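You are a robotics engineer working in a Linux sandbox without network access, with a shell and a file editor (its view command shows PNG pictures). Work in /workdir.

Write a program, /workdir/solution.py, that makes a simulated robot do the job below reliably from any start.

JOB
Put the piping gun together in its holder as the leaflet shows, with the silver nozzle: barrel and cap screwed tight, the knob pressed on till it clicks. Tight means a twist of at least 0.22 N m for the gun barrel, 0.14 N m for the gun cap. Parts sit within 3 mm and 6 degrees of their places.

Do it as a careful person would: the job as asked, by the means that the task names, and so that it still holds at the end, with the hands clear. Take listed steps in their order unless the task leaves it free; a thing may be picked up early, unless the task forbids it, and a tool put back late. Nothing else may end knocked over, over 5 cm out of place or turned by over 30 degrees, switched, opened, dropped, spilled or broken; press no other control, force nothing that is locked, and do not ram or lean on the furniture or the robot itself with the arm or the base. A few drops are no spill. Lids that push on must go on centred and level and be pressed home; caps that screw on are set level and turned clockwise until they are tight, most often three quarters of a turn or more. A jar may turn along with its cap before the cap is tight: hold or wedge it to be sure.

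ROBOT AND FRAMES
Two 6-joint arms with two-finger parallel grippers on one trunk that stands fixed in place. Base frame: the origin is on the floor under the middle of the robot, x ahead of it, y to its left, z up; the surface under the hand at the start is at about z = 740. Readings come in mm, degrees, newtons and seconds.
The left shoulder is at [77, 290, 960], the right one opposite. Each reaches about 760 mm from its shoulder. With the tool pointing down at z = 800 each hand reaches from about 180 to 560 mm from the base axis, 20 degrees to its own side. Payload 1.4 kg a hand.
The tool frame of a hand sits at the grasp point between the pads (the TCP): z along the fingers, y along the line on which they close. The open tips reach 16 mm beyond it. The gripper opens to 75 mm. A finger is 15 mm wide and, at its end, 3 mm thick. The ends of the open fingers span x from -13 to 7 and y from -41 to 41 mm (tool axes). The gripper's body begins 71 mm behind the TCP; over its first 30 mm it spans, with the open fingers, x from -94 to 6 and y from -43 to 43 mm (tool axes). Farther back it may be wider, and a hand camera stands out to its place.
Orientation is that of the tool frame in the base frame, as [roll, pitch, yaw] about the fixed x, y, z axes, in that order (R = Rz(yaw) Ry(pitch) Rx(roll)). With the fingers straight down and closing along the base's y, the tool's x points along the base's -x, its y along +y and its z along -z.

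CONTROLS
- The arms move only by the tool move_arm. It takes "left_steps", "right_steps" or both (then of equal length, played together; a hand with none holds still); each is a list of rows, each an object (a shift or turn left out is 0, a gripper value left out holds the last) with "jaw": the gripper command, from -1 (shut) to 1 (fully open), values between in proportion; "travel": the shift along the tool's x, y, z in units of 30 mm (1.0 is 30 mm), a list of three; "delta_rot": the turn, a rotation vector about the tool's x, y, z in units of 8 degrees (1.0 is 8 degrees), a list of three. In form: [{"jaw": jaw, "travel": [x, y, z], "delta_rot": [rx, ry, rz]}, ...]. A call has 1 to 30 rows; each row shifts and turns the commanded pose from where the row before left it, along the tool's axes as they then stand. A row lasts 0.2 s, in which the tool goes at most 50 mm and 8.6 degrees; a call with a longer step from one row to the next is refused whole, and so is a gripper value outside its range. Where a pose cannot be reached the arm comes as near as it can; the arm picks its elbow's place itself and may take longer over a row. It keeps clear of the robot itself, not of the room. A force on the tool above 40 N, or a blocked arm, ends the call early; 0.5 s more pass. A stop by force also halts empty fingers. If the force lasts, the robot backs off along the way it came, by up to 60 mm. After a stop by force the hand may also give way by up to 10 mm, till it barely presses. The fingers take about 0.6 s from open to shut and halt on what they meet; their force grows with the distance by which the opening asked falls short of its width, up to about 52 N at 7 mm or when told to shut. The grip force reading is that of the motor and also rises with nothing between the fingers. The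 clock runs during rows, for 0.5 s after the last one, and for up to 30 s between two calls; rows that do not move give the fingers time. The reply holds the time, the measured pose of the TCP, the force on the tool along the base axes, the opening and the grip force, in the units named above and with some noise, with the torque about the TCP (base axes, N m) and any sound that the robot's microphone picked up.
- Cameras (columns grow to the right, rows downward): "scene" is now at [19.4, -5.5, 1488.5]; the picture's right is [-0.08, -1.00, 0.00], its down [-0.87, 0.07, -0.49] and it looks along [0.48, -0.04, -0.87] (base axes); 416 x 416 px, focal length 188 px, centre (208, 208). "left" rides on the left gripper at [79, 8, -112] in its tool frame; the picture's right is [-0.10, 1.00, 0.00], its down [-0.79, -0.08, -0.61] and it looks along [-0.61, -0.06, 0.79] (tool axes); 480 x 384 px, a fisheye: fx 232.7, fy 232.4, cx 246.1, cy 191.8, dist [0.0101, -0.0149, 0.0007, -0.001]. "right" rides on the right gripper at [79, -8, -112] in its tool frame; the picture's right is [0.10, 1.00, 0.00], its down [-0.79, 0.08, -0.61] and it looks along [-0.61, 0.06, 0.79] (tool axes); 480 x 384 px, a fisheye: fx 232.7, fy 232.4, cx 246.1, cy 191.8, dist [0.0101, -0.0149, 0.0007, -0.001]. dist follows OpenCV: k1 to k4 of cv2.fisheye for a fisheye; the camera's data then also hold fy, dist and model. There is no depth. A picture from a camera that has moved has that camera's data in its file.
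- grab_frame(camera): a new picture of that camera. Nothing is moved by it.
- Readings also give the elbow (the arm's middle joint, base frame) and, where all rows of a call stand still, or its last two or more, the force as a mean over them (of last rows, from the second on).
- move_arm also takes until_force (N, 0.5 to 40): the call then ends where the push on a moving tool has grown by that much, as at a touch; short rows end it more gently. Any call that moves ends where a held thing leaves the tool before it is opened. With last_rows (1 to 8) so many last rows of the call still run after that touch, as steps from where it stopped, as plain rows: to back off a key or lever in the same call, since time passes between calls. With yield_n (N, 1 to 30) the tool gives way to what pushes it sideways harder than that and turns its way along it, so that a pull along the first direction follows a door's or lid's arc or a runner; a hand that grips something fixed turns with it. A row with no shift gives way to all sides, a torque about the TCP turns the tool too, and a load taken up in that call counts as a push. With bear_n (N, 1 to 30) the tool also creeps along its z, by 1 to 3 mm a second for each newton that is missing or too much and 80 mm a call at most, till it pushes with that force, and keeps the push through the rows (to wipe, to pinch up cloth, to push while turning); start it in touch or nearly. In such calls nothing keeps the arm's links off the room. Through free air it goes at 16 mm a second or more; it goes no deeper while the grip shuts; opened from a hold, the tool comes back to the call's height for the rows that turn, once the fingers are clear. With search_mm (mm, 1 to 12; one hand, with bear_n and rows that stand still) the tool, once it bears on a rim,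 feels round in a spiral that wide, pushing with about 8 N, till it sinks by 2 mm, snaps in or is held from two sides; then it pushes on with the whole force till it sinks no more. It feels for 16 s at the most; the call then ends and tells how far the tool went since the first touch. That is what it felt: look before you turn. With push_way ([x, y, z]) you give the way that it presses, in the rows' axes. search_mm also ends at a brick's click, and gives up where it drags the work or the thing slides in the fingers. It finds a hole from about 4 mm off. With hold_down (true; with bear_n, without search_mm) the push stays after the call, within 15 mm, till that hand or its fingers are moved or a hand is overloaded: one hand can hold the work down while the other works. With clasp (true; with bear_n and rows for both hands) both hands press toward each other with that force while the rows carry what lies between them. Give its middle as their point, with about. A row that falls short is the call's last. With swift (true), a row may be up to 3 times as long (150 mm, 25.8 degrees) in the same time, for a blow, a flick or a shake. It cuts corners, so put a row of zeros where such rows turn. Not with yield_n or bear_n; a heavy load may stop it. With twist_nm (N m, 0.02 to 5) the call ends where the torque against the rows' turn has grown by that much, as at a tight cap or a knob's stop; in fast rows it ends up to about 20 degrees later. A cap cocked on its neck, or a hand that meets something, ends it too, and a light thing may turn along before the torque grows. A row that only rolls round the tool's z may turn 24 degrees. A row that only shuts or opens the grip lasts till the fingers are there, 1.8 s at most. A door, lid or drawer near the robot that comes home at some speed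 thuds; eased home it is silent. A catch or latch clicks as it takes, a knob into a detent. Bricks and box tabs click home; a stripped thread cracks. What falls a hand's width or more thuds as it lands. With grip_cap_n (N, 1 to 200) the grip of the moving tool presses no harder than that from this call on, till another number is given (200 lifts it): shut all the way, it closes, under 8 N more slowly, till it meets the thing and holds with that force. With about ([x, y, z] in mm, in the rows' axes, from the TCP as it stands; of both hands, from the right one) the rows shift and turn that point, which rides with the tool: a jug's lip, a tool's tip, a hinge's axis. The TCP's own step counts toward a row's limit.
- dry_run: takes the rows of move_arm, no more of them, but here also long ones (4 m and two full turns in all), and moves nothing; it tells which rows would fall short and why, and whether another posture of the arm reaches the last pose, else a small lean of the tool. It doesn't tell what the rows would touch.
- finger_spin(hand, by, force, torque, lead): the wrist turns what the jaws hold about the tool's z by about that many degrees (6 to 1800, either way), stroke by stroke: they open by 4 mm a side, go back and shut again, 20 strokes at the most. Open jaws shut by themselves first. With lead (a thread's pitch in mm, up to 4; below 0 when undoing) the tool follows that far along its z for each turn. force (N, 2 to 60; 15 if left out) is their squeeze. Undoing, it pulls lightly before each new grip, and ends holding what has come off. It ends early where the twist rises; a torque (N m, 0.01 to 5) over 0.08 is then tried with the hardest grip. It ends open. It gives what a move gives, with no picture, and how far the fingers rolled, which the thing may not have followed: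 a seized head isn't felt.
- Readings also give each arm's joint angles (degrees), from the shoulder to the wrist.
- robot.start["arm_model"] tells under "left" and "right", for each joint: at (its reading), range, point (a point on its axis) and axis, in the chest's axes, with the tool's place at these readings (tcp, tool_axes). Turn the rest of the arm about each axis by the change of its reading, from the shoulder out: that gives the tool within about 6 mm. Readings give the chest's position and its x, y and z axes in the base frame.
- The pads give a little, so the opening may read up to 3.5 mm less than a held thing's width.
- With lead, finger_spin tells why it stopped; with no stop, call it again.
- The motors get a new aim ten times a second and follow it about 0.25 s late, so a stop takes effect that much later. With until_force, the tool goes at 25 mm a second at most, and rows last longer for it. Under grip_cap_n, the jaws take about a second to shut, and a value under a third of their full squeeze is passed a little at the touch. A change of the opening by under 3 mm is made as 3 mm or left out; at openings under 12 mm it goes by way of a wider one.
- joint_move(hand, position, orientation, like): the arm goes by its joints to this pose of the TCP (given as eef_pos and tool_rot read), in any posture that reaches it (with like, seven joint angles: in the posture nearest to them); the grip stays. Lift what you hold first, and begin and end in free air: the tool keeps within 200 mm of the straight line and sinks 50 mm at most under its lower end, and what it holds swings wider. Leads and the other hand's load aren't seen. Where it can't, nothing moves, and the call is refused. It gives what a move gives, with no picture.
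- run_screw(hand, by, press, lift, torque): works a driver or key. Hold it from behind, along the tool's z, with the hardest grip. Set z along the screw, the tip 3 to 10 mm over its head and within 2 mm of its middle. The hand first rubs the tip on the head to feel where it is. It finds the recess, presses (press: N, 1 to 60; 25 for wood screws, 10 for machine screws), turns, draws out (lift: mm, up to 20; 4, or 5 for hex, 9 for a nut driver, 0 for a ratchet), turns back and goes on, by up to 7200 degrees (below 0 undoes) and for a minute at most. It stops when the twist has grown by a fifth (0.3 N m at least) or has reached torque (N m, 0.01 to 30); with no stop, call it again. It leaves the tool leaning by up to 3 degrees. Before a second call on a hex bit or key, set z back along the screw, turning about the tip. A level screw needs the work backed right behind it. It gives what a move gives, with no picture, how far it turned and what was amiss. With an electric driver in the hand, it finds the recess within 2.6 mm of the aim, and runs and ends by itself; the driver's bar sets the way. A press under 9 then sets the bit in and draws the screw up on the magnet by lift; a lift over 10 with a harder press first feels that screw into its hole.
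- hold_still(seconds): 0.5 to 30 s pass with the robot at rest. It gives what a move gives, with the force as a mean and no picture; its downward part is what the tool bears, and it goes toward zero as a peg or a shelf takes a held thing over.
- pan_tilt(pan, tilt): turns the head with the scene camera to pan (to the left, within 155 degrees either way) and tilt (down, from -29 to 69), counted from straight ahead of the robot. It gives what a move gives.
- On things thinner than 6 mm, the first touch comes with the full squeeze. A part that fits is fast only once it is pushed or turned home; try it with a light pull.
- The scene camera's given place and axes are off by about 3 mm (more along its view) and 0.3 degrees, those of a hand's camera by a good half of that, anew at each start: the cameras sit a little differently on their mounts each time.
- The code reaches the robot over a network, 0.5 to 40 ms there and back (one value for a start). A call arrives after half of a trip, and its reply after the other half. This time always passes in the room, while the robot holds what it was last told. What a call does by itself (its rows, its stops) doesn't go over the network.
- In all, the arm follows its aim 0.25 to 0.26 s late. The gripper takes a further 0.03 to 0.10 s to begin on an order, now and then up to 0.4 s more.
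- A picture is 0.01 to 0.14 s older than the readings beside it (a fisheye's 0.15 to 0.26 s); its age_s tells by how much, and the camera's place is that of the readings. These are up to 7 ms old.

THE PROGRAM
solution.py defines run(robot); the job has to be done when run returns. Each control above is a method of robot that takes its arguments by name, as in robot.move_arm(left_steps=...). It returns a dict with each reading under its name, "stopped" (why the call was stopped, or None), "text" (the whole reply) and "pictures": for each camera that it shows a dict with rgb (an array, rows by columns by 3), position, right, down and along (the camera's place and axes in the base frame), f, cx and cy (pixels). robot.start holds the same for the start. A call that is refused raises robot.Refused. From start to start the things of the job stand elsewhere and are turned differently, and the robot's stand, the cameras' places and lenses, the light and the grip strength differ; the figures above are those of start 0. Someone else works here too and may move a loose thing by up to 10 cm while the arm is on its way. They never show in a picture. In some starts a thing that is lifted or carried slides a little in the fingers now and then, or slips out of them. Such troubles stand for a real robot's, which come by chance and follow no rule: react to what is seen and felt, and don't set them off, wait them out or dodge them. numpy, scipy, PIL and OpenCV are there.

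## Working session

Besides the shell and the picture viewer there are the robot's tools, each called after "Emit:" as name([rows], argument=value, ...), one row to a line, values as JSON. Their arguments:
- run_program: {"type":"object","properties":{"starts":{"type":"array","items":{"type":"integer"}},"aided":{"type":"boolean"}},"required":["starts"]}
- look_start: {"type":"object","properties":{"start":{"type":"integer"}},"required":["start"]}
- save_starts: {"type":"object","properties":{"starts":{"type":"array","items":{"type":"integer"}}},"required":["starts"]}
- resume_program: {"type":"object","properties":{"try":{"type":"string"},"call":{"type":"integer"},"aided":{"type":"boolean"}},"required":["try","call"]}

Start 0 reads:
t: 0.0
left_eef_pos: [304.3, 136.7, 979.3]
left_tool_rot: [-179.8, -0.2, 179.9]
left_contact_force: [0.3, -0.7, -0.2]
left_wrist_torque: [-0.01, -0.02, 0.04]
left_width: 75.0
left_grip_force: 0.1
left_joint angles: [29.4, 13.0, 0.0, 90.3, 76.8, 89.8, 29.4]
left_elbow: [129.1, 261.0, 1216.9]
right_eef_pos: [307.2, -122.6, 978.7]
right_tool_rot: [-179.6, -1.2, -179.9]
right_contact_force: [-0.5, 0.3, -1.0]
right_wrist_torque: [-0.02, 0.02, 0.02]
right_width: 75.0
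right_grip_force: 0.0
right_joint angles: [31.2, 16.2, 0.0, 86.5, 78.5, 89.7, 31.1]
right_elbow: [139.9, -251.0, 1213.1]
chest position: [0.1, 0.1, 960.0]
chest axes: [[1.0, 0.0, 0.0], [0.0, 1.0, 0.0], [0.0, 0.0, 1.0]]
head pan, tilt: [-4.8, 60.9]
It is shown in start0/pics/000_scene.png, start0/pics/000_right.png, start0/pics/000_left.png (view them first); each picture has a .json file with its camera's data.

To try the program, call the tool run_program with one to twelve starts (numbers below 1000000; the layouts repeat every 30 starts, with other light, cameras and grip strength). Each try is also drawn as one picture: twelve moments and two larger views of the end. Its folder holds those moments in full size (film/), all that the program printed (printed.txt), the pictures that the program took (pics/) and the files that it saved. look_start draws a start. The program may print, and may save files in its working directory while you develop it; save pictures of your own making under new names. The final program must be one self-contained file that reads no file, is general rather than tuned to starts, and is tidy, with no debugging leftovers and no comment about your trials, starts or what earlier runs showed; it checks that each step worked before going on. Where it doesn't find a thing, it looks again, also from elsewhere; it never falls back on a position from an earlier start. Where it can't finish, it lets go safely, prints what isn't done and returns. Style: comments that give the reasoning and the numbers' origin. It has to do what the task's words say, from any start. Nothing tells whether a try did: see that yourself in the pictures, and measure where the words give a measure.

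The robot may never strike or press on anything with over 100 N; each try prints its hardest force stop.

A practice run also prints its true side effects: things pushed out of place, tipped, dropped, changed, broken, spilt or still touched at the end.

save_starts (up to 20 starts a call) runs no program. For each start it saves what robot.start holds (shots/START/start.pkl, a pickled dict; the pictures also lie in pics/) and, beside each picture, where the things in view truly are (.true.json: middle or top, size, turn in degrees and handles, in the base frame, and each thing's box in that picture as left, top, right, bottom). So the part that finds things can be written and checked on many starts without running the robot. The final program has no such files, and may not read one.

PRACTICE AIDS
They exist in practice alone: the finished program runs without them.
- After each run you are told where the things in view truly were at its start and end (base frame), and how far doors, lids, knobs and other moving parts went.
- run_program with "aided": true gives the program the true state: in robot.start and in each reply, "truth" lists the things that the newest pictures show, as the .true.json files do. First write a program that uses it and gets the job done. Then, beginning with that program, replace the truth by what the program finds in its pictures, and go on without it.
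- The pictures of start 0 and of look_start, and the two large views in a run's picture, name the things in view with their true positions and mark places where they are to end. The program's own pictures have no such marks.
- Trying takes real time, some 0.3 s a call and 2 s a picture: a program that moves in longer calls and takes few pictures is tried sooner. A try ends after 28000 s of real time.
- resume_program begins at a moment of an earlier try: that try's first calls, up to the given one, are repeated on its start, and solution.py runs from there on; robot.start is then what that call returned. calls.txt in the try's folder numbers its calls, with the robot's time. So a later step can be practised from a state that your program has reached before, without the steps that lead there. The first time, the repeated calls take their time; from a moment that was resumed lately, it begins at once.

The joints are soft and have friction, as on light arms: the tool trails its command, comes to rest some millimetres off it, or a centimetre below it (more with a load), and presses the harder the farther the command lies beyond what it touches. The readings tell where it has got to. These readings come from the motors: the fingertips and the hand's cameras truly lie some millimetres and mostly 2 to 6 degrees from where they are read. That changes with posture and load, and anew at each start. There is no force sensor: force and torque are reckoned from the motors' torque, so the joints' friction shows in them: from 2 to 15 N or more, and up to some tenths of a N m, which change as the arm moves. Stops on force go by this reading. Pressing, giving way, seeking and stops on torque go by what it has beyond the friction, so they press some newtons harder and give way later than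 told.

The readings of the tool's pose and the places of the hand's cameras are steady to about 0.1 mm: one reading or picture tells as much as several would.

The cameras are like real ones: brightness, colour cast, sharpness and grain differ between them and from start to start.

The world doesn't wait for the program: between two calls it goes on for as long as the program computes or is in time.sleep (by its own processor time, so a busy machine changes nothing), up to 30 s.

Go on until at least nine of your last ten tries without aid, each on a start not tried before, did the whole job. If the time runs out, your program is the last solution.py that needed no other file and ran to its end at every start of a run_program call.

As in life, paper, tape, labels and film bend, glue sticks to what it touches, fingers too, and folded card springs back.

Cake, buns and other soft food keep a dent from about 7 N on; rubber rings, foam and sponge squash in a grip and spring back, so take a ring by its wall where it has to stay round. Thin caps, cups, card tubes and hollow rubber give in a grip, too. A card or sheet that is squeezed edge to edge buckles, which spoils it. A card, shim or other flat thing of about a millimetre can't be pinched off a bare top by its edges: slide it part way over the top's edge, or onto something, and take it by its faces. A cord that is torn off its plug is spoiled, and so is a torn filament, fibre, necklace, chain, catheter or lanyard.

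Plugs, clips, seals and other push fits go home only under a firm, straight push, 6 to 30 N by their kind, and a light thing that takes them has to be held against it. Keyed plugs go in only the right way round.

```bash
cd /workdir; ls -laR . | head -60; cat start0/pics/*.json; nproc; free -g; python3 -c "import cv2, scipy, numpy; print(cv2.__version__, scipy.__version__, numpy.__version__)"; python3 --version
```

```text
.:
total 16
drwxr-xr-x  4 agent agent 4096 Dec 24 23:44 .
drwxr-xr-x 22 root  root  4096 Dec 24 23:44 ..
drwxr-xr-x  2 agent agent 4096 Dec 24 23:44 pics
drwxr-xr-x  3 agent agent 4096 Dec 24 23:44 start0

./pics:
total 8
drwxr-xr-x 2 agent agent 4096 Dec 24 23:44 .
drwxr-xr-x 4 agent agent 4096 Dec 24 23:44 ..

./start0:
total 12
drwxr-xr-x 3 agent agent 4096 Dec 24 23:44 .
drwxr-xr-x 4 agent agent 4096 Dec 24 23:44 ..
drwxr-xr-x 2 agent agent 4096 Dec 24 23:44 pics

./start0/pics:
total 796
drwxr-xr-x 2 agent agent   4096 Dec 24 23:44 .
drwxr-xr-x 3 agent agent   4096 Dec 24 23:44 ..
-rw-r--r-- 1 agent agent    273 Jan  1  1970 000_left.json
-rw-r--r-- 1 agent agent 265249 Jan  1  1970 000_left.png
-rw-r--r-- 1 agent agent    273 Jan  1  1970 000_right.json
-rw-r--r-- 1 agent agent 254852 Jan  1  1970 000_right.png
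-rw-r--r-- 1 agent agent    195 Jan  1  1970 000_scene.json
-rw-r--r-- 1 agent agent 270201 Jan  1  1970 000_scene.png
{"position": [225.7, 144.1, 1092.4], "right": [0.0985, 0.9952, -0.003], "down": [0.7882, -0.0762, 0.6108], "along": [0.6076, -0.0625, -0.7918], "f": 232.7, "cx": 246.1, "cy": 191.8, "fy": 232.4, "dist": [0.0101, -0.0149, 0.0007, -0.001], "model": "fisheye", "age_s": 0.232}{"position": [231.2, -129.6, 1092.1], "right": [-0.0994, 0.995, -0.0049], "down": [0.7989, 0.0827, 0.5957], "along": [0.5932, 0.0553, -0.8032], "f": 232.7, "cx": 246.1, "cy": 191.8, "fy": 232.4, "dist": [0.0101, -0.0149, 0.0007, -0.001], "model": "fisheye", "age_s": 0.246}{"position": [19.4, -5.5, 1488.5], "right": [-0.0833, -0.9965, 0.0], "down": [-0.8706, 0.0728, -0.4865], "along": [0.4848, -0.0405, -0.8737], "f": 188.0, "cx": 208.0, "cy": 208.0, "age_s": 0.106}2
               total        used        free      shared  buff/cache   available
Mem:               3           0           3           0           0           3
Swap:              0           0           0
4.12.0 1.16.1 2.3.5
Python 3.13.15
```

View /workdir/start0/pics/000_scene.png

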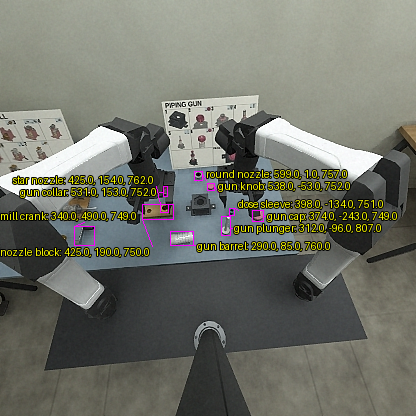

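View /workdir/start0/pics/000_right.png

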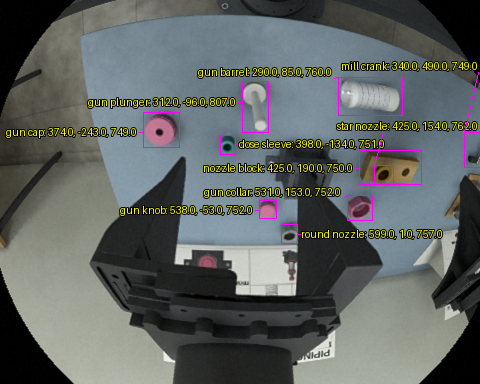

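View /workdir/start0/pics/000_left.png

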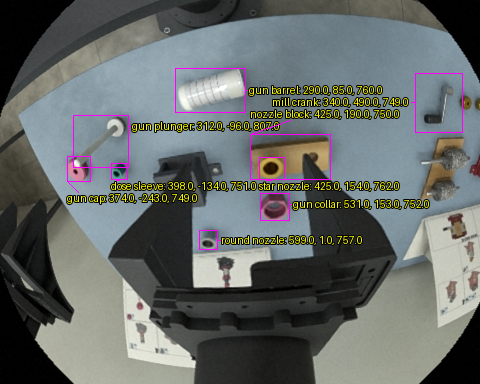

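Emit:
save_starts(starts=[0,1,2,3,4,5,6,7,8,9,10,11,12,13,14,15,16,17,18,19])

```text
shots/0: start.pkl, pics/000_scene.true.json, pics/000_right.true.json, pics/000_left.true.json
shots/1: start.pkl, pics/000_scene.true.json, pics/000_right.true.json, pics/000_left.true.json
shots/2: start.pkl, pics/000_scene.true.json, pics/000_right.true.json, pics/000_left.true.json
shots/3: start.pkl, pics/000_scene.true.json, pics/000_right.true.json, pics/000_left.true.json
shots/4: start.pkl, pics/000_scene.true.json, pics/000_right.true.json, pics/000_left.true.json
shots/5: start.pkl, pics/000_scene.true.json, pics/000_right.true.json, pics/000_left.true.json
shots/6: start.pkl, pics/000_scene.true.json, pics/000_right.true.json, pics/000_left.true.json
shots/7: start.pkl, pics/000_scene.true.json, pics/000_right.true.json, pics/000_left.true.json
shots/8: start.pkl, pics/000_scene.true.json, pics/000_right.true.json, pics/000_left.true.json
shots/9: start.pkl, pics/000_scene.true.json, pics/000_right.true.json, pics/000_left.true.json
shots/10: start.pkl, pics/000_scene.true.json, pics/000_right.true.json, pics/000_left.true.json
shots/11: start.pkl, pics/000_scene.true.json, pics/000_right.true.json, pics/000_left.true.json
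shots/12: start.pkl, pics/000_scene.true.json, pics/000_right.true.json, pics/000_left.true.json
shots/13: start.pkl, pics/000_scene.true.json, pics/000_right.true.json, pics/000_left.true.json
shots/14: start.pkl, pics/000_scene.true.json, pics/000_right.true.json, pics/000_left.true.json
shots/15: start.pkl, pics/000_scene.true.json, pics/000_right.true.json, pics/000_left.true.json
shots/16: start.pkl, pics/000_scene.true.json, pics/000_right.true.json, pics/000_left.true.json
shots/17: start.pkl, pics/000_scene.true.json, pics/000_right.true.json, pics/000_left.true.json
shots/18: start.pkl, pics/000_scene.true.json, pics/000_right.true.json, pics/000_left.true.json
shots/19: start.pkl, pics/000_scene.true.json, pics/000_right.true.json, pics/000_left.true.json
```

Emit:
look_start(start=1)

```text
t: 0.0
left_eef_pos: [297.0, 150.2, 979.5]
left_tool_rot: [-179.5, -0.2, 179.8]
left_contact_force: [-1.0, 0.5, -0.5]
left_wrist_torque: [0.03, -0.03, -0.01]
left_width: 75.0
left_grip_force: 0.0
left_joint angles: [27.8, 10.0, 0.0, 93.8, 76.1, 89.5, 27.7]
left_elbow: [117.9, 269.1, 1219.9]
right_eef_pos: [260.4, -84.2, 1016.6]
right_tool_rot: [-179.8, 0.0, -180.0]
right_contact_force: [-0.6, 1.0, -0.3]
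right_wrist_torque: [0.03, 0.01, 0.02]
right_width: 75.0
right_grip_force: 0.1
right_joint angles: [41.5, 12.6, 0.0, 82.3, 85.2, 90.1, 41.5]
right_elbow: [118.0, -249.0, 1218.1]
chest position: [0.2, -0.0, 959.9]
chest axes: [[1.0, 0.0, 0.0], [0.0, 1.0, 0.0], [0.0, 0.0, 1.0]]
head pan, tilt: [8.1, 63.8]
pictures: runs/002_start1/pics/000_scene.png, runs/002_start1/pics/000_right.png, runs/002_start1/pics/000_left.png
```

Emit:
save_starts(starts=[20,21,22,23,24,25,26,27,28,29])

```text
shots/20: start.pkl, pics/000_scene.true.json, pics/000_right.true.json, pics/000_left.true.json
shots/21: start.pkl, pics/000_scene.true.json, pics/000_right.true.json, pics/000_left.true.json
shots/22: start.pkl, pics/000_scene.true.json, pics/000_right.true.json, pics/000_left.true.json
shots/23: start.pkl, pics/000_scene.true.json, pics/000_right.true.json, pics/000_left.true.json
shots/24: start.pkl, pics/000_scene.true.json, pics/000_right.true.json, pics/000_left.true.json
shots/25: start.pkl, pics/000_scene.true.json, pics/000_right.true.json, pics/000_left.true.json
shots/26: start.pkl, pics/000_scene.true.json, pics/000_right.true.json, pics/000_left.true.json
shots/27: start.pkl, pics/000_scene.true.json, pics/000_right.true.json, pics/000_left.true.json
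shots/28: start.pkl, pics/000_scene.true.json, pics/000_right.true.json, pics/000_left.true.json
shots/29: start.pkl, pics/000_scene.true.json, pics/000_right.true.json, pics/000_left.true.json
```

```bash
cd /workdir; ls shots/0 shots/0/pics; cat shots/0/pics/000_scene.true.json; echo; python3 -c "
import pickle
d=pickle.load(open('shots/0/start.pkl','rb'))
for k,v in d.items():
    if k=='pictures':
        for c,p in v.items(): print(c,{a:(b if a!='rgb' else b.shape) for a,b in p.items()})
    else: print(k,repr(v))
"
```

```text
shots/0:
pics
start.pkl

shots/0/pics:
000_left.json
000_left.png
000_left.true.json
000_right.json
000_right.png
000_right.true.json
000_scene.json
000_scene.png
000_scene.true.json
{"time_s": 0.0, "things": [{"name": "gun collar", "centre": [531.0, 153.0, 752.0], "size": [49.0, 57.0, 24.0], "yaw": -13.0, "tilt": 0, "foot_top_z": [740.0, 764.0], "box": [163, 186, 167, 196]}, {"name": "round nozzle", "centre": [599.0, 1.0, 757.0], "size": [39.0, 39.0, 34.0], "yaw": -54.0, "tilt": 0, "foot_top_z": [740.0, 774.0], "box": [194, 171, 202, 180]}, {"name": "gun plunger", "centre": [312.0, -96.0, 807.0], "size": [34.0, 34.0, 135.0], "yaw": -128.0, "tilt": 0, "foot_top_z": [740.0, 875.0], "box": [221, 216, 230, 235]}, {"name": "dose sleeve", "centre": [398.0, -134.0, 751.0], "size": [23.0, 23.0, 22.0], "yaw": -141.0, "tilt": 0, "foot_top_z": [740.0, 762.0], "box": [229, 208, 234, 215]}, {"name": "gun barrel", "centre": [290.0, 85.0, 760.0], "size": [40.0, 40.0, 90.0], "yaw": -85.0, "tilt": 90, "foot_top_z": [740.0, 780.0], "box": [170, 231, 193, 245]}, {"name": "gun cap", "centre": [374.0, -243.0, 749.0], "size": [52.0, 52.0, 18.0], "yaw": 12.0, "tilt": 0, "foot_top_z": [740.0, 758.0], "box": [252, 210, 263, 221]}, {"name": "gun knob", "centre": [538.0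, -53.0, 752.0], "size": [34.0, 34.0, 23.0], "yaw": -97.0, "tilt": 0, "foot_top_z": [740.0, 763.0], "box": [207, 183, 214, 190]}, {"name": "star nozzle", "centre": [425.0, 154.0, 762.0], "size": [39.0, 39.0, 34.0], "yaw": -90.0, "tilt": 0, "foot_top_z": [745.0, 779.0], "box": [160, 204, 168, 212]}, {"name": "nozzle block", "centre": [425.0, 190.0, 750.0], "size": [130.0, 56.0, 21.0], "yaw": -90.0, "tilt": 0, "foot_top_z": [740.0, 761.0], "box": [142, 204, 173, 219]}, {"name": "mill crank", "centre": [340.0, 490.0, 749.0], "size": [78.0, 18.0, 60.0], "yaw": 0.0, "tilt": 90, "foot_top_z": [740.0, 758.0], "box": [74, 226, 94, 245]}]}
stopped None
text 't: 0.0\nleft_eef_pos: [304.3, 136.7, 979.3]\nleft_tool_rot: [-179.8, -0.2, 179.9]\nleft_contact_force: [0.3, -0.7, -0.2]\nleft_wrist_torque: [-0.01, -0.02, 0.04]\nleft_width: 75.0\nleft_grip_force: 0.1\nleft_joint angles: [29.4, 13.0, 0.0, 90.3, 76.8, 89.8, 29.4]\nleft_elbow: [129.1, 261.0, 1216.9]\nright_eef_pos: [307.2, -122.6, 978.7]\nright_tool_rot: [-179.6, -1.2, -179.9]\nright_contact_force: [-0.5, 0.3, -1.0]\nright_wrist_torque: [-0.02, 0.02, 0.02]\nright_width: 75.0\nright_grip_force: 0.0\nright_joint angles: [31.2, 16.2, 0.0, 86.5, 78.5, 89.7, 31.1]\nright_elbow: [139.9, -251.0, 1213.1]\nchest position: [0.1, 0.1, 960.0]\nchest axes: [[1.0, 0.0, 0.0], [0.0, 1.0, 0.0], [0.0, 0.0, 1.0]]\nhead pan, tilt: [-4.8, 60.9]'
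t 0.0
left_eef_pos [304.3, 136.7, 979.3]
left_tool_rot [-179.8, -0.2, 179.9]
left_contact_force [0.3, -0.7, -0.2]
left_wrist_torque [-0.01, -0.02, 0.04]
left_width 75.0
left_grip_force 0.1
left_joint angles [29.4, 13.0, 0.0, 90.3, 76.8, 89.8, 29.4]
left_elbow [129.1, 261.0, 1216.9]
right_eef_pos [307.2, -122.6, 978.7]
right_tool_rot [-179.6, -1.2, -179.9]
right_contact_force [-0.5, 0.3, -1.0]
right_wrist_torque [-0.02, 0.02, 0.02]
right_width 75.0
right_grip_force 0.0
right_joint angles [31.2, 16.2, 0.0, 86.5, 78.5, 89.7, 31.1]
right_elbow [139.9, -251.0, 1213.1]
chest position [0.1, 0.1, 960.0]
chest axes [[1.0, 0.0, 0.0], [0.0, 1.0, 0.0], [0.0, 0.0, 1.0]]
head pan, tilt [-4.8, 60.9]
scene {'position': array([  19.4,   -5.5, 1488.5]), 'right': array([-0.0833, -0.9965,  0.    ]), 'down': array([-0.8706,  0.0728, -0.4865]), 'along': array([ 0.4848, -0.0405, -0.8737]), 'f': 188.0, 'cx': 208.0, 'cy': 208.0, 'age_s': 0.106, 'rgb': (416, 416, 3)}
right {'position': array([ 231.2, -129.6, 1092.1]), 'right': array([-0.0994,  0.995 , -0.0049]), 'down': array([0.7989, 0.0827, 0.5957]), 'along': array([ 0.5932,  0.0553, -0.8032]), 'f': 232.7, 'cx': 246.1, 'cy': 191.8, 'fy': 232.4, 'dist': array([ 0.0101, -0.0149,  0.0007, -0.001 ]), 'model': 'fisheye', 'age_s': 0.246, 'rgb': (384, 480, 3)}
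left {'position': array([ 225.7,  144.1, 1092.4]), 'right': array([ 0.0985,  0.9952, -0.003 ]), 'down': array([ 0.7882, -0.0762,  0.6108]), 'along': array([ 0.6076, -0.0625, -0.7918]), 'f': 232.7, 'cx': 246.1, 'cy': 191.8, 'fy': 232.4, 'dist': array([ 0.0101, -0.0149,  0.0007, -0.001 ]), 'model': 'fisheye', 'age_s': 0.232, 'rgb': (384, 480, 3)}
arm_model {'left': {'at': [29.44, 13.02, 0.0, 90.25, 76.81, 89.77, 29.35], 'range': [[-148.0, 173.0], [-88.0, 118.0], [0.0, 0.0], [2.0, 175.0], [-88.0, 88.0], [2.0, 178.0], [-118.0, 118.0]], 'point': [[60.0, 300.0, -40.9], [77.4, 290.1, 0.0], [77.4, 290.1, 0.0], [129.2, 260.9, 257.2], [348.9, 136.9, 259.4], [383.2, 117.6, 185.3], [348.7, 136.9, 150.1]], 'axis': [[0.0, 0.0, -1.0], [0.4916, 0.8708, 0.0], [0.0, 0.0, 0.0], [0.4916, 0.8708, 0.0], [0.4916, 0.8708, 0.0], [0.8708, -0.4916, -0.0014], [0.0033, 0.0029, 1.0]], 'slides': [False, False, False, False, False, False, False], 'tcp': [304.2, 136.6, 19.2], 'tool_axes': [[-1.0, 0.0016, 0.0033], [0.0016, 1.0, -0.0029], [-0.0033, -0.0029, -1.0]]}, 'right': {'at': [31.21, 16.25, 0.0, 86.47, 78.52, 89.68, 31.13], 'range': [[-148.0, 173.0], [-88.0, 118.0], [0.0, 0.0], [2.0, 175.0], [-88.0, 88.0], [2.0, 178.0], [-118.0, 118.0]], 'point': [[60.0, -300.0, -40.9], [77.1, -289.6, 0.0], [77.1, -289.6, 0.0], [140.3, -251.3, 253.5], [356.0, -120.7, 258.1], [388.4, -101.1, 183.2], [353.9, -121.7, 148.8]], 'axis': [[0.0, 0.0, 1.0], [-0.5182, 0.8553, 0.0], [0.0, 0.0, 0.0], [-0.5182, 0.8553, 0.0], [-0.5182, 0.8553, 0.0], [-0.8551, -0.518, 0.0215], [-0.0212, -0.0064, -0.9998]], 'slides': [False, False, False, False, False, False, False], 'tcp': [307.1, -122.6, 18.8], 'tool_axes': [[-0.9998, -0.0013, 0.0212], [-0.0014, 1.0, -0.0064], [-0.0212, -0.0064, -0.9998]]}}
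```

```bash
cd /workdir; mkdir -p v; cat > mont.py <<'E'
import sys,cv2,numpy as np
def mont(files,out,cols=3,scale=1.0,crop=None,lab=True):
    ims=[]
    for f in files:
        im=cv2.imread(f) if isinstance(f,str) else f
        if crop: im=im[crop[1]:crop[3],crop[0]:crop[2]]
        im=cv2.resize(im,None,fx=scale,fy=scale,interpolation=cv2.INTER_CUBIC if scale>1 else cv2.INTER_AREA)
        if lab and isinstance(f,str): cv2.putText(im,f[-28:],(2,12),0,0.4,(0,255,255),1)
        ims.append(im)
    h=max(i.shape[0] for i in ims); w=max(i.shape[1] for i in ims)
    rows=(len(ims)+cols-1)//cols
    M=np.zeros((rows*h,cols*w,3),np.uint8)
    for k,i in enumerate(ims):
        r,c=divmod(k,cols); M[r*h:r*h+i.shape[0],c*w:c*w+i.shape[1]]=i
    cv2.imwrite(out,M)
if __name__=='__main__':
    mont(sys.argv[4:],sys.argv[1],int(sys.argv[2]),float(sys.argv[3]))
E
python3 -c "
from mont import *
mont([f'shots/{i}/pics/000_scene.png' for i in range(12)],'v/a.png',3,2.0,(70,70,346,300))
"
python3 - <<'E'
import json
for i in range(30):
    T={}
    for c in ['scene','left','right']:
        for t in json.load(open(f'shots/{i}/pics/000_{c}.true.json'))['things']: T[t['name']]=t
    print(i,'; '.join(f"{n.replace('gun ','')} {[int(x) for x in t['centre']]} t{t['tilt']} y{int(t['yaw'])}" for n,t in sorted(T.items())))
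E
```

```text
0 dose sleeve [398, -134, 751] t0 y-141; barrel [290, 85, 760] t90 y-85; cap [374, -243, 749] t0 y12; collar [531, 153, 752] t0 y-13; knob [538, -53, 752] t0 y-97; plunger [312, -96, 807] t0 y-128; mill crank [340, 490, 749] t90 y0; nozzle block [425, 190, 750] t0 y-90; round nozzle [599, 1, 757] t0 y-54; star nozzle [425, 154, 762] t0 y-90
1 dose sleeve [270, -40, 751] t0 y147; barrel [463, -159, 760] t90 y36; cap [344, -234, 749] t0 y108; collar [217, 272, 752] t0 y170; knob [289, 146, 752] t0 y-38; plunger [281, -94, 807] t0 y-115; leaflet [697, 108, 873] t0 y-90; nozzle block [375, 240, 750] t0 y-90; round nozzle [509, -23, 757] t0 y4; star nozzle [375, 204, 762] t0 y-90
2 dose sleeve [283, -126, 751] t0 y-35; barrel [360, 206, 760] t90 y-125; cap [573, 93, 749] t0 y-10; collar [373, -8, 752] t0 y73; knob [370, -184, 752] t0 y-70; plunger [437, -147, 807] t0 y70; long shaft roller [503, 532, 770] t90 y16; mill crank [390, 490, 749] t90 y0; nozzle block [475, 190, 750] t0 y-90; roller rest [545, 555, 747] t0 y-90; round nozzle [576, 298, 757] t0 y-15; short shaft roller [587, 555, 770] t90 y1; star nozzle [475, 154, 762] t0 y-90; thumb nut [380, 635, 748] t0 y-90
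3 dose sleeve [222, -93, 751] t0 y59; barrel [529, 104, 760] t90 y63; cap [402, -129, 749] t0 y-121; collar [290, 327, 752] t0 y-89; knob [281, 187, 752] t0 y20; plunger [463, -245, 807] t0 y172; long shaft roller [403, 582, 770] t90 y16; mill crank [290, 540, 749] t90 y0; nozzle block [375, 240, 750] t0 y-90; round nozzle [257, -19, 757] t0 y-74; star nozzle [375, 204, 762] t0 y-90
4 dose sleeve [365, 102, 751] t0 y-136; barrel [399, -90, 760] t90 y-151; cap [542, -197, 749] t0 y71; collar [294, 83, 752] t0 y-58; knob [311, -234, 752] t0 y-17; plunger [583, 40, 807] t0 y57; nozzle block [425, 240, 750] t0 y-90; round nozzle [525, 166, 757] t0 y-180; star nozzle [425, 204, 762] t0 y-90
5 dose sleeve [507, -225, 751] t0 y-170; barrel [418, -23, 760] t90 y22; cap [502, -72, 749] t0 y-131; collar [473, 388, 752] t0 y59; knob [520, 109, 752] t0 y130; plunger [524, 190, 807] t0 y-43; long shaft roller [403, 582, 770] t90 y16; mill crank [290, 540, 749] t90 y0; nozzle block [375, 240, 750] t0 y-90; round nozzle [256, 192, 757] t0 y-68; star nozzle [375, 204, 762] t0 y-90; thumb nut [280, 625, 748] t0 y-90
6 dose sleeve [408, -85, 751] t0 y-145; barrel [565, -37, 760] t90 y59; cap [526, -134, 749] t0 y13; collar [259, 166, 752] t0 y-59; knob [261, 25, 752] t0 y96; plunger [296, -152, 807] t0 y18; mill crank [340, 490, 749] t90 y0; nozzle block [425, 190, 750] t0 y-90; round nozzle [587, 93, 757] t0 y11; star nozzle [425, 154, 762] t0 y-90
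7 dose sleeve [528, -148, 751] t0 y116; barrel [444, -11, 760] t90 y101; cap [432, -192, 749] t0 y106; collar [226, 4, 752] t0 y164; knob [562, -248, 752] t0 y5; plunger [546, -50, 807] t0 y-179; mill crank [290, 440, 749] t90 y0; nozzle block [375, 140, 750] t0 y-90; round nozzle [237, -82, 757] t0 y139; star nozzle [375, 104, 762] t0 y-90
8 dose sleeve [475, -331, 751] t0 y-121; barrel [529, -65, 760] t90 y-120; cap [245, -160, 749] t0 y40; collar [445, -259, 752] t0 y130; knob [364, -234, 752] t0 y94; plunger [352, -321, 807] t0 y87; nozzle block [375, 90, 750] t0 y-90; round nozzle [287, 34, 757] t0 y157; star nozzle [375, 54, 762] t0 y-90
9 dose sleeve [279, -107, 751] t0 y172; barrel [349, 249, 760] t90 y-102; cap [519, -56, 749] t0 y168; collar [326, 135, 752] t0 y-37; knob [282, -25, 752] t0 y-149; plunger [591, 44, 807] t0 y-58; mill crank [340, 540, 749] t90 y0; nozzle block [425, 240, 750] t0 y-90; round nozzle [478, 406, 757] t0 y-23; star nozzle [425, 204, 762] t0 y-90
10 dose sleeve [500, -108, 751] t0 y-106; barrel [535, 138, 760] t90 y64; cap [593, 16, 749] t0 y126; collar [302, -204, 752] t0 y-85; knob [568, -193, 752] t0 y169; plunger [350, -108, 807] t0 y-93; long shaft roller [453, 482, 770] t90 y16; mill crank [340, 440, 749] t90 y0; nozzle block [425, 140, 750] t0 y-90; roller rest [495, 505, 747] t0 y-90; round nozzle [264, 28, 757] t0 y122; short shaft roller [537, 505, 770] t90 y1; star nozzle [425, 104, 762] t0 y-90; thumb nut [330, 585, 748] t0 y-90
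11 dose sleeve [469, -241, 751] t0 y70; barrel [552, -47, 760] t90 y85; cap [620, -240, 749] t0 y33; collar [331, 44, 752] t0 y161; knob [308, -80, 752] t0 y116; plunger [310, -246, 807] t0 y75; nozzle block [425, 190, 750] t0 y-90; round nozzle [515, 210, 757] t0 y72; star nozzle [425, 154, 762] t0 y-90
12 dose sleeve [484, -53, 751] t0 y-48; barrel [302, 60, 760] t90 y152; cap [564, 89, 749] t0 y85; collar [298, 280, 752] t0 y-179; knob [384, -219, 752] t0 y55; plunger [315, -278, 807] t0 y-164; long shaft roller [453, 582, 770] t90 y16; mill crank [340, 540, 749] t90 y0; nozzle block [425, 240, 750] t0 y-90; roller rest [495, 605, 747] t0 y-90; round nozzle [523, 332, 757] t0 y36; short shaft roller [537, 605, 770] t90 y1; star nozzle [425, 204, 762] t0 y-90; thumb nut [330, 685, 748] t0 y-90
13 dose sleeve [357, -320, 751] t0 y-156; barrel [606, -42, 760] t90 y115; cap [361, -225, 749] t0 y-83; collar [344, 32, 752] t0 y-52; knob [514, -367, 752] t0 y-158; plunger [562, -162, 807] t0 y94; mill crank [390, 390, 749] t90 y0; nozzle block [475, 90, 750] t0 y-90; round nozzle [398, -136, 757] t0 y73; star nozzle [475, 54, 762] t0 y-90
14 dose sleeve [386, -16, 751] t0 y99; barrel [260, 242, 760] t90 y146; cap [518, 6, 749] t0 y82; collar [530, 132, 752] t0 y42; knob [310, -145, 752] t0 y-140; plunger [435, -183, 807] t0 y116; nozzle block [425, 290, 750] t0 y-90; round nozzle [282, 131, 757] t0 y-57; star nozzle [425, 254, 762] t0 y-90
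15 dose sleeve [406, -80, 751] t0 y-153; barrel [302, 1, 760] t90 y103; cap [420, -166, 749] t0 y-13; collar [551, 130, 752] t0 y-82; knob [574, 49, 752] t0 y-155; plunger [310, -233, 807] t0 y127; long shaft roller [453, 532, 770] t90 y16; mill crank [340, 490, 749] t90 y0; nozzle block [425, 190, 750] t0 y-90; roller rest [495, 555, 747] t0 y-90; round nozzle [265, 169, 757] t0 y120; short shaft roller [537, 555, 770] t90 y1; star nozzle [425, 154, 762] t0 y-90; thumb nut [330, 635, 748] t0 y-90
16 dose sleeve [461, -185, 751] t0 y-73; barrel [599, 382, 760] t90 y-143; cap [516, -58, 749] t0 y26; collar [571, 221, 752] t0 y-131; knob [300, -84, 752] t0 y-160; plunger [663, 113, 807] t0 y175; nozzle block [475, 290, 750] t0 y-90; round nozzle [382, 175, 757] t0 y-63; star nozzle [475, 254, 762] t0 y-90
17 dose sleeve [644, -176, 751] t0 y-103; barrel [607, 133, 760] t90 y139; cap [587, 38, 749] t0 y152; collar [304, -31, 752] t0 y-68; knob [389, -58, 752] t0 y-124; plunger [387, 42, 807] t0 y100; mill crank [390, 440, 749] t90 y0; nozzle block [475, 140, 750] t0 y-90; round nozzle [334, -175, 757] t0 y57; star nozzle [475, 104, 762] t0 y-90; thumb nut [380, 525, 748] t0 y-90
18 dose sleeve [428, -193, 751] t0 y-7; barrel [509, 23, 760] t90 y-117; cap [458, 230, 749] t0 y-114; collar [234, 246, 752] t0 y-124; knob [266, 158, 752] t0 y150; plunger [542, 196, 807] t0 y133; mill crank [290, 590, 749] t90 y0; nozzle block [375, 290, 750] t0 y-90; round nozzle [391, -50, 757] t0 y-122; star nozzle [375, 254, 762] t0 y-90
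19 dose sleeve [525, -46, 751] t0 y72; barrel [550, -161, 760] t90 y129; cap [507, 48, 749] t0 y98; collar [297, 162, 752] t0 y-144; knob [279, -114, 752] t0 y17; plunger [462, -153, 807] t0 y-19; nozzle block [425, 140, 750] t0 y-90; round nozzle [383, 240, 757] t0 y153; star nozzle [425, 104, 762] t0 y-90
20 dose sleeve [220, -321, 751] t0 y-158; barrel [242, -157, 760] t90 y81; cap [365, -271, 749] t0 y15; collar [505, -72, 752] t0 y-76; knob [299, -52, 752] t0 y10; plunger [554, 8, 807] t0 y157; mill crank [290, 440, 749] t90 y0; nozzle block [375, 140, 750] t0 y-90; round nozzle [375, -151, 757] t0 y163; star nozzle [375, 104, 762] t0 y-90
21 dose sleeve [402, -189, 751] t0 y-59; barrel [510, -1, 760] t90 y-87; cap [274, -120, 749] t0 y177; collar [622, 167, 752] t0 y36; knob [346, -253, 752] t0 y-67; plunger [520, -101, 807] t0 y21; leaflet [696, -211, 873] t0 y-94; long shaft roller [453, 432, 770] t90 y16; mill crank [340, 390, 749] t90 y0; nozzle block [425, 90, 750] t0 y-90; round nozzle [487, -204, 757] t0 y-123; star nozzle [425, 54, 762] t0 y-90; thumb nut [330, 475, 748] t0 y-90
22 dose sleeve [449, -205, 751] t0 y-29; barrel [490, -72, 760] t90 y-36; cap [346, -158, 749] t0 y-117; collar [265, 150, 752] t0 y-64; knob [302, -90, 752] t0 y89; plunger [357, -264, 807] t0 y-148; nozzle block [375, 190, 750] t0 y-90; round nozzle [270, 10, 757] t0 y61; star nozzle [375, 154, 762] t0 y-90
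23 dose sleeve [503, -123, 751] t0 y-47; barrel [481, -28, 760] t90 y-109; cap [242, -118, 749] t0 y-50; collar [426, 278, 752] t0 y133; knob [397, -218, 752] t0 y-77; plunger [424, -160, 807] t0 y80; leaflet [716, -166, 873] t0 y-92; mill crank [290, 440, 749] t90 y0; nozzle block [375, 140, 750] t0 y-90; round nozzle [552, 174, 757] t0 y78; star nozzle [375, 104, 762] t0 y-90
24 dose sleeve [487, -20, 751] t0 y136; barrel [372, 5, 760] t90 y131; cap [582, 133, 749] t0 y-127; collar [350, 237, 752] t0 y-153; knob [572, -76, 752] t0 y-161; plunger [362, -113, 807] t0 y99; nozzle block [475, 290, 750] t0 y-90; round nozzle [583, 286, 757] t0 y93; star nozzle [475, 254, 762] t0 y-90
25 dose sleeve [347, -83, 751] t0 y46; barrel [494, 290, 760] t90 y154; cap [475, -253, 749] t0 y12; collar [492, -56, 752] t0 y-140; knob [203, -34, 752] t0 y-46; plunger [274, -47, 807] t0 y-46; mill crank [290, 490, 749] t90 y0; nozzle block [375, 190, 750] t0 y-90; round nozzle [474, 22, 757] t0 y-180; star nozzle [375, 154, 762] t0 y-90
26 dose sleeve [361, -156, 751] t0 y-57; barrel [576, 50, 760] t90 y-85; cap [267, -259, 749] t0 y107; collar [643, 148, 752] t0 y-5; knob [271, -10, 752] t0 y20; plunger [529, -128, 807] t0 y102; leaflet [741, -160, 873] t0 y-87; mill crank [340, 440, 749] t90 y0; nozzle block [425, 140, 750] t0 y-90; round nozzle [280, 181, 757] t0 y162; star nozzle [425, 104, 762] t0 y-90
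27 dose sleeve [615, -295, 751] t0 y-176; barrel [568, -57, 760] t90 y-83; cap [513, -153, 749] t0 y21; collar [556, 63, 752] t0 y-143; knob [374, -229, 752] t0 y141; plunger [270, -141, 807] t0 y73; nozzle block [425, 140, 750] t0 y-90; round nozzle [292, -37, 757] t0 y-178; star nozzle [425, 104, 762] t0 y-90
28 dose sleeve [382, -334, 751] t0 y83; barrel [462, 23, 760] t90 y84; cap [433, -209, 749] t0 y-121; collar [269, -77, 752] t0 y138; knob [288, -266, 752] t0 y22; plunger [396, -402, 807] t0 y6; long shaft roller [403, 432, 770] t90 y16; mill crank [290, 390, 749] t90 y0; nozzle block [375, 90, 750] t0 y-90; roller rest [445, 455, 747] t0 y-90; round nozzle [345, -41, 757] t0 y-8; short shaft roller [487, 455, 770] t90 y1; star nozzle [375, 54, 762] t0 y-90; thumb nut [280, 535, 748] t0 y-90
29 dose sleeve [559, 140, 751] t0 y56; barrel [457, 24, 760] t90 y-99; cap [448, -89, 749] t0 y115; collar [227, 260, 752] t0 y168; knob [519, -64, 752] t0 y-170; plunger [260, 172, 807] t0 y-2; mill crank [290, 590, 749] t90 y0; nozzle block [375, 290, 750] t0 y-90; round nozzle [269, 63, 757] t0 y25; star nozzle [375, 254, 762] t0 y-90
```

View /workdir/v/a.png

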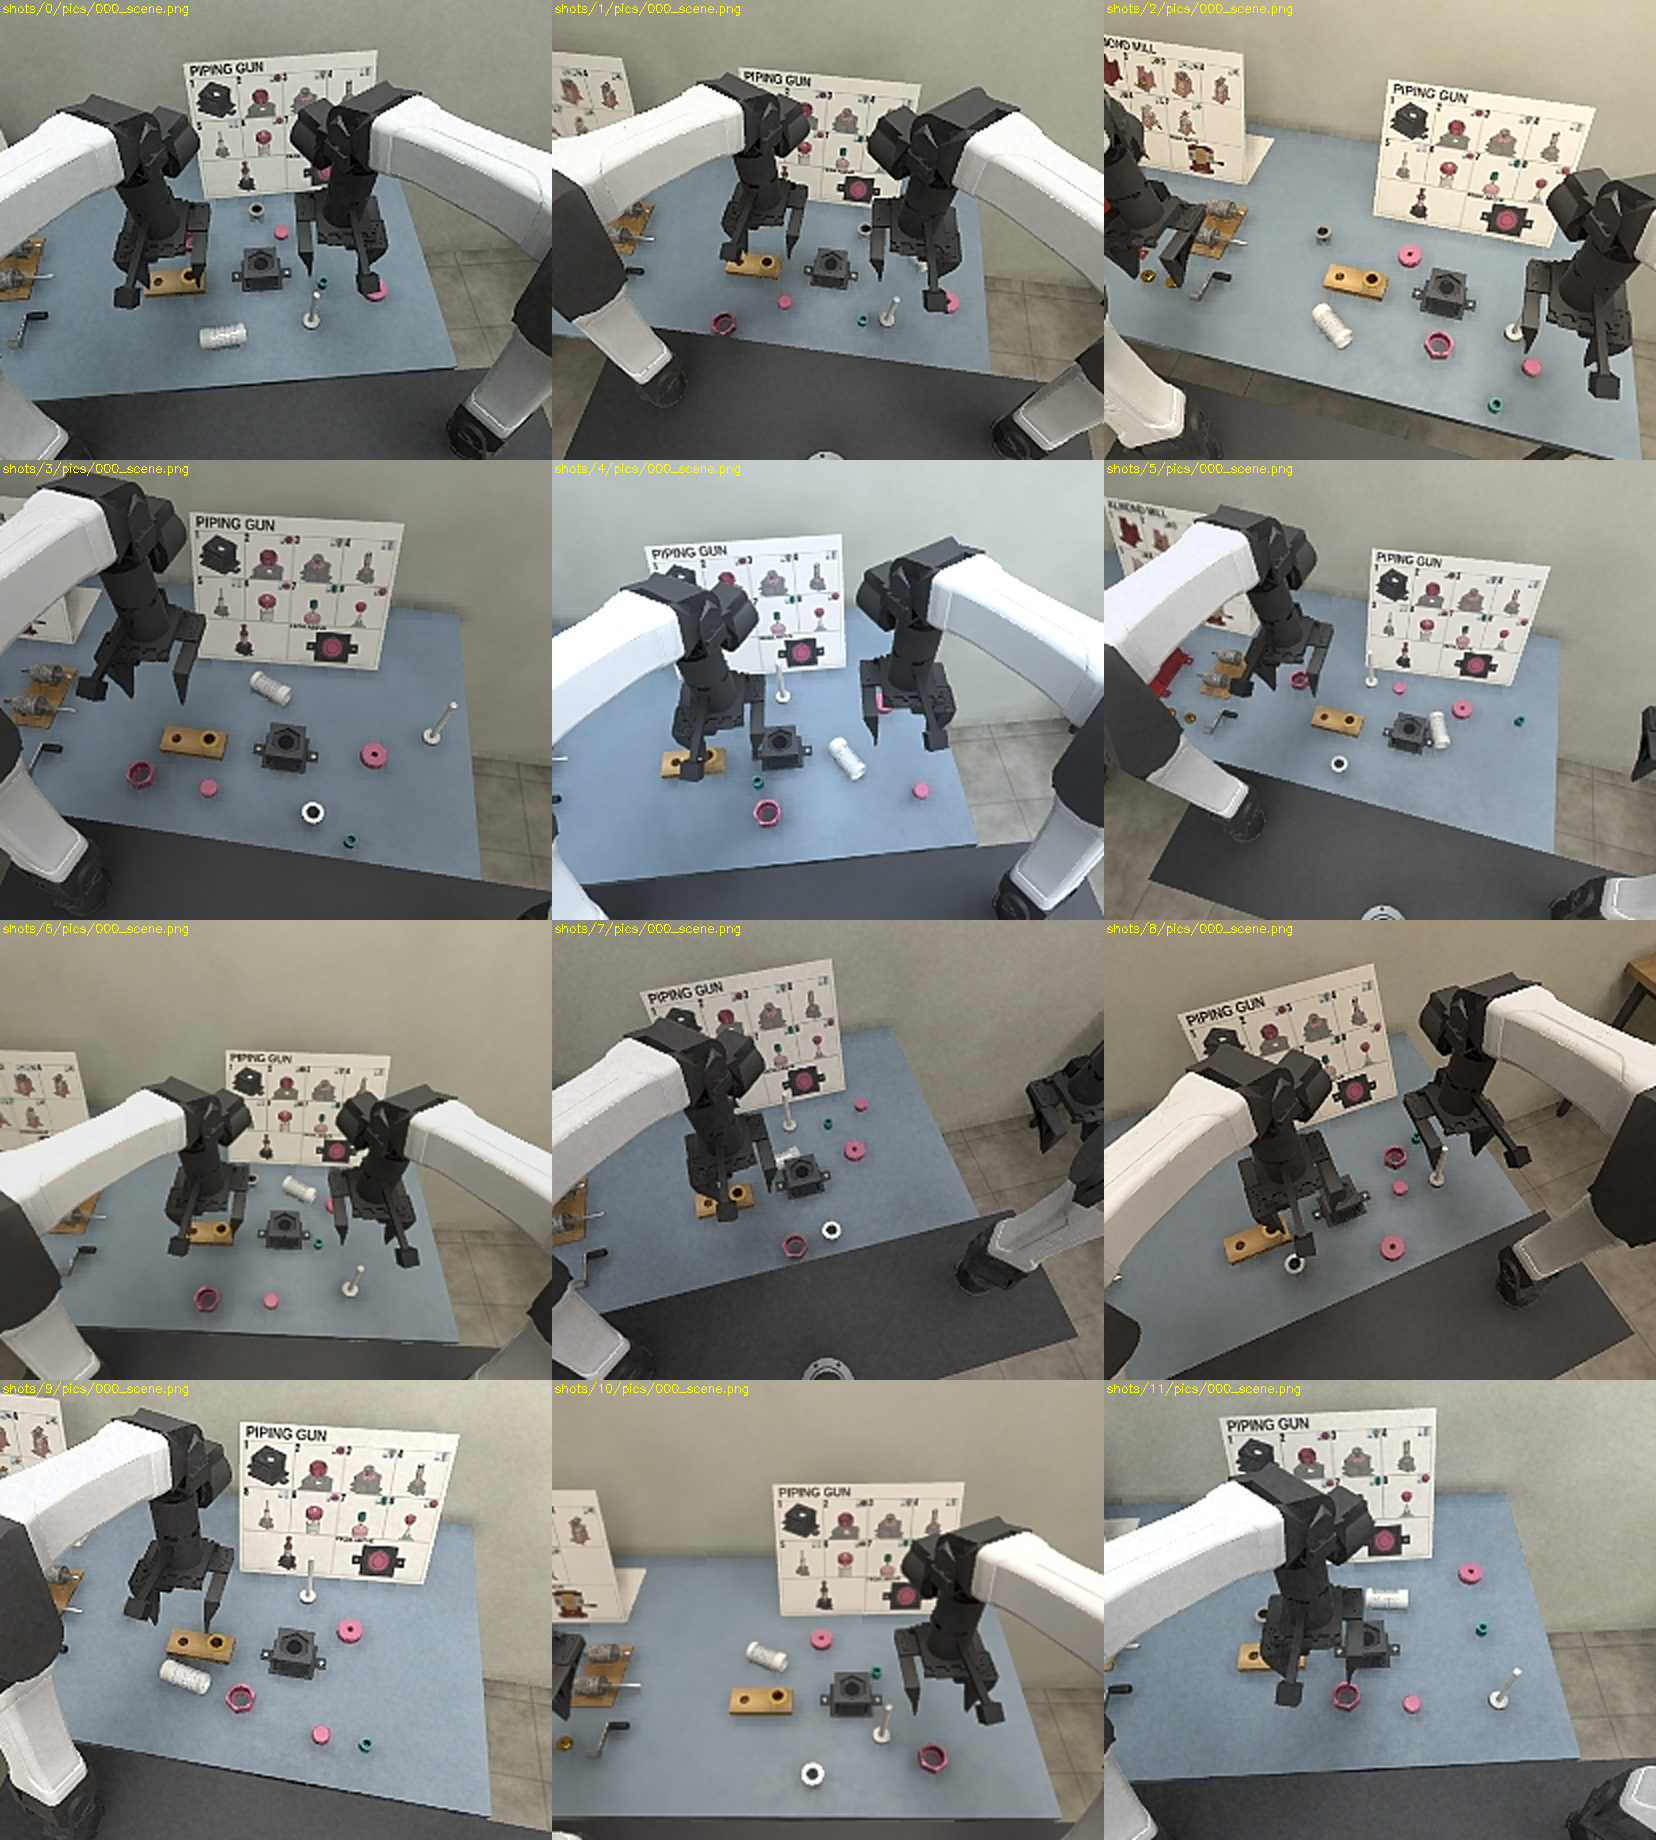

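```bash
cd /workdir; cat > solution.py <<'E'
import numpy as np, pickle
from scipy.spatial.transform import Rotation as Ro
def rot(rpy): return Ro.from_euler('xyz',rpy,degrees=True).as_matrix()
DOWN=np.diag([-1.,1,-1])
def run(robot):
    st={'r':robot.start}
    cmd={h:[np.array(robot.start[h+'_eef_pos'],float),rot(robot.start[h+'_tool_rot'])] for h in('left','right')}
    def go(h,p,R,jaw=None,**kw):
        p0,R0=cmd[h]; p=np.array(p,float)
        rv=Ro.from_matrix(R0.T@R).as_rotvec(degrees=True)
        n=max(1,int(np.ceil(max(np.linalg.norm(p-p0)/30,np.linalg.norm(rv)/7))))
        rows=[];Rc=R0
        for i in range(n):
            rows.append({'travel':list(Rc.T@(p-p0)/n/30),'delta_rot':list(rv/n/8)})
            Rc=Rc@Ro.from_rotvec(rv/n,degrees=True).as_matrix()
        if jaw is not None: rows[0]['jaw']=jaw
        for k in range(0,n,30):
            r=robot.move_arm(**{h+'_steps':rows[k:k+30]},**kw)
        cmd[h]=[p,R]
        Rm=rot(r[h+'_tool_rot'])
        print(h,'to',p,'got',r[h+'_eef_pos'],'rot err',np.round(Ro.from_matrix(Rm@R.T).as_rotvec(degrees=True),1),r['stopped'],list(r['pictures']),r[h+'_contact_force'],r[h+'_joint angles'])
        return r
    def pit(a): return Ro.from_euler('y',-a,degrees=True).as_matrix()@DOWN
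    print(robot.start.keys())
    r=go('left',[330,330,1000],DOWN); print(r['text']); print(r.keys())
    print(r.get('truth'))
    go('right',[400,-60,1000],DOWN)
    r=go('right',[560,-20,930],pit(45))
    r=robot.grab_frame(camera='right'); print(r['text'], r.keys())
    for y in (90,0,-90):
        for z,x in ((950,690),(880,660),(830,640)):
            go('right',[x,y,z],pit(58))
            robot.grab_frame(camera='right')
    r=robot.dry_run(right_steps=[{'travel':[0,0,20]}]); print(r['text'],r.keys())
    r=robot.pan_tilt(pan=0,tilt=60); print(r['text'],list(r['pictures']))
E
```

```text
(no output)
```

Emit:
run_program(starts=[0], aided=true)

```text
start 0: the program ran to its end; ended at 18 s after 24 calls; force stops 0; side effects: none; picture: runs/004_start0/film.png
truly, at the start (base frame, mm): gun collar middle [531.0, 153.0, 752.0], turned -13.0 degrees; round nozzle middle [599.0, 1.0, 757.0], turned -54.0 degrees; gun plunger middle [312.0, -96.0, 807.0], turned -128.0 degrees; dose sleeve middle [398.0, -134.0, 751.0], turned -141.0 degrees; gun barrel middle [290.0, 85.0, 760.0], turned -85.0 degrees; gun cap middle [374.0, -243.0, 749.0], turned 12.0 degrees; gun knob middle [538.0, -53.0, 752.0], turned -97.0 degrees; star nozzle middle [425.0, 154.0, 762.0], turned -90.0 degrees; nozzle block middle [425.0, 190.0, 750.0], turned -90.0 degrees; mill crank middle [340.0, 490.0, 749.0], turned 0.0 degrees
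truly, at the end (base frame, mm): gun collar middle [531.0, 153.0, 752.0], turned -13.0 degrees; round nozzle middle [599.0, 1.0, 757.0], turned -54.0 degrees; gun plunger middle [312.0, -96.0, 807.0], turned -128.0 degrees; dose sleeve middle [398.0, -134.0, 751.0], turned -141.0 degrees; gun barrel middle [290.0, 85.0, 760.0], turned -85.0 degrees; gun cap middle [374.0, -243.0, 749.0], turned 12.0 degrees; gun knob middle [538.0, -53.0, 752.0], turned -97.0 degrees; leaflet middle [766.0, -77.0, 873.0], turned -88.0 degrees; mill crank middle [340.0, 490.0, 749.0], turned 0.0 degrees; nozzle block middle [425.0, 190.0, 750.0], turned -90.0 degrees; star nozzle middle [425.0, 154.0, 762.0], turned -90.0 degrees; long shaft roller middle [453.0, 532.0, 770.0], turned 16.0 degrees; thumb nut middle [330.0, 575.0, 748.0], turned -90.0 degrees; roller rest middle [495.0, 555.0, 747.0], turned -90.0 degrees; short shaft roller middle [537.0, 555.0, 770.0], turned 1.0 degrees; thumb nut middle [330.0, 635.0, 748.0], turned -90.0 degrees
[31.5, 32.8, 0.0, 59.7, 87.4, 89.8, 31.5]
right to [560. -20. 930.] got [524.0, -44.1, 923.3] rot err [ 0.4 -0.  -0.4] None [] [-1.8, -2.4, 0.1] [34.1, 32.5, 0.0, 83.6, 24.2, 113.3, 26.1]
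taken dict_keys(['stopped', 'text', 'taken', 'truth', 'pictures'])
right to [690.  90. 950.] got [623.6, 38.9, 927.2] rot err [-0.5  4.1 -0.2] None [] [-1.2, -1.0, 0.7] [36.8, 71.8, 0.0, 16.2, 44.5, 119.3, 23.5]
right to [660.  90. 880.] got [592.8, 40.3, 874.0] rot err [0.6 2.5 0.1] None [] [2.0, 0.3, -0.1] [38.8, 55.8, 0.0, 60.6, 14.8, 120.8, 24.9]
right to [640.  90. 830.] got [569.7, 41.3, 824.6] rot err [0.3 2.9 0.2] None [] [1.2, 1.2, -0.1] [40.5, 55.9, 0.0, 71.8, 4.7, 121.9, 26.1]
right to [690.   0. 950.] got [624.4, -48.6, 930.4] rot err [-0.2  3.4 -0.2] None [] [0.7, 0.0, -0.1] [29.1, 46.8, 0.0, 64.1, 18.4, 113.6, 17.8]
right to [660.   0. 880.] got [592.9, -49.9, 864.6] rot err [-0.4  3.6  0.1] None [] [2.2, 1.3, 0.1] [30.6, 44.5, 0.0, 83.5, 1.7, 114.5, 18.7]
right to [640.   0. 830.] got [572.0, -49.1, 823.5] rot err [0.2 2.8 0.1] None [] [-1.8, -1.3, 1.1] [32.0, 45.4, 0.0, 93.2, -9.3, 115.6, 19.7]
right to [690. -90. 950.] got [625.0, -137.7, 928.4] rot err [-0.2  3.7 -0.1] None [] [1.8, 0.8, -1.4] [19.7, 37.5, 0.0, 80.8, 9.1, 106.2, 11.8]
right to [660. -90. 880.] got [591.8, -139.1, 866.1] rot err [-0.1  3.4  0. ] None [] [1.5, 0.7, -0.6] [20.9, 36.3, 0.0, 98.5, -7.5, 106.9, 12.3]
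right to [640. -90. 830.] got [569.6, -139.4, 821.5] rot err [-0.   3.1  0.1] None [] [-0.7, 0.1, 2.2] [21.9, 38.4, 0.0, 107.6, -18.9, 107.7, 12.9]
right hand would fall short: row 1 (row 1: the arm is stretched; short by 395.0 mm and 0.0 degrees; no clear posture reaches the last pose from here) dict_keys(['stopped', 'text', 'right hand would fall short', 'truth', 'pictures'])
t: 18.1
left_eef_pos: [329.9, 331.6, 999.4]
left_tool_rot: [179.6, 0.2, -179.8]
left_contact_force: [0.0, -0.7, 0.0]
left_wrist_torque: [0.02, -0.03, 0.03]
left_width: 75.0
left_grip_force: 0.1
left_joint angles: [-5.6, 9.4, 0.0, 90.0, 80.4, 90.4, -5.4]
left_elbow: [123.0, 305.9, 1220.1]
right_eef_pos: [569.7, -139.1, 821.8]
right_tool_rot: [180.0, 55.0, -179.9]
right_contact_force: [0.3, 0.8, -0.1]
right_wrist_torque: [-0.03, -0.02, -0.02]
right_width: 75.0
right_grip_force: 0.0
right_joint angles: [21.9, 38.4, 0.0, 107.6, -18.9, 107.7, 12.9]
right_elbow: [230.9, -231.1, 1167.0]
chest position: [0.1, 0.1, 960.0]
chest axes: [[1.0, 0.0, 0.0], [0.0, 1.0, 0.0], [0.0, 0.0, 1.0]]
head pan, tilt: [0.0, 60.1] []
```

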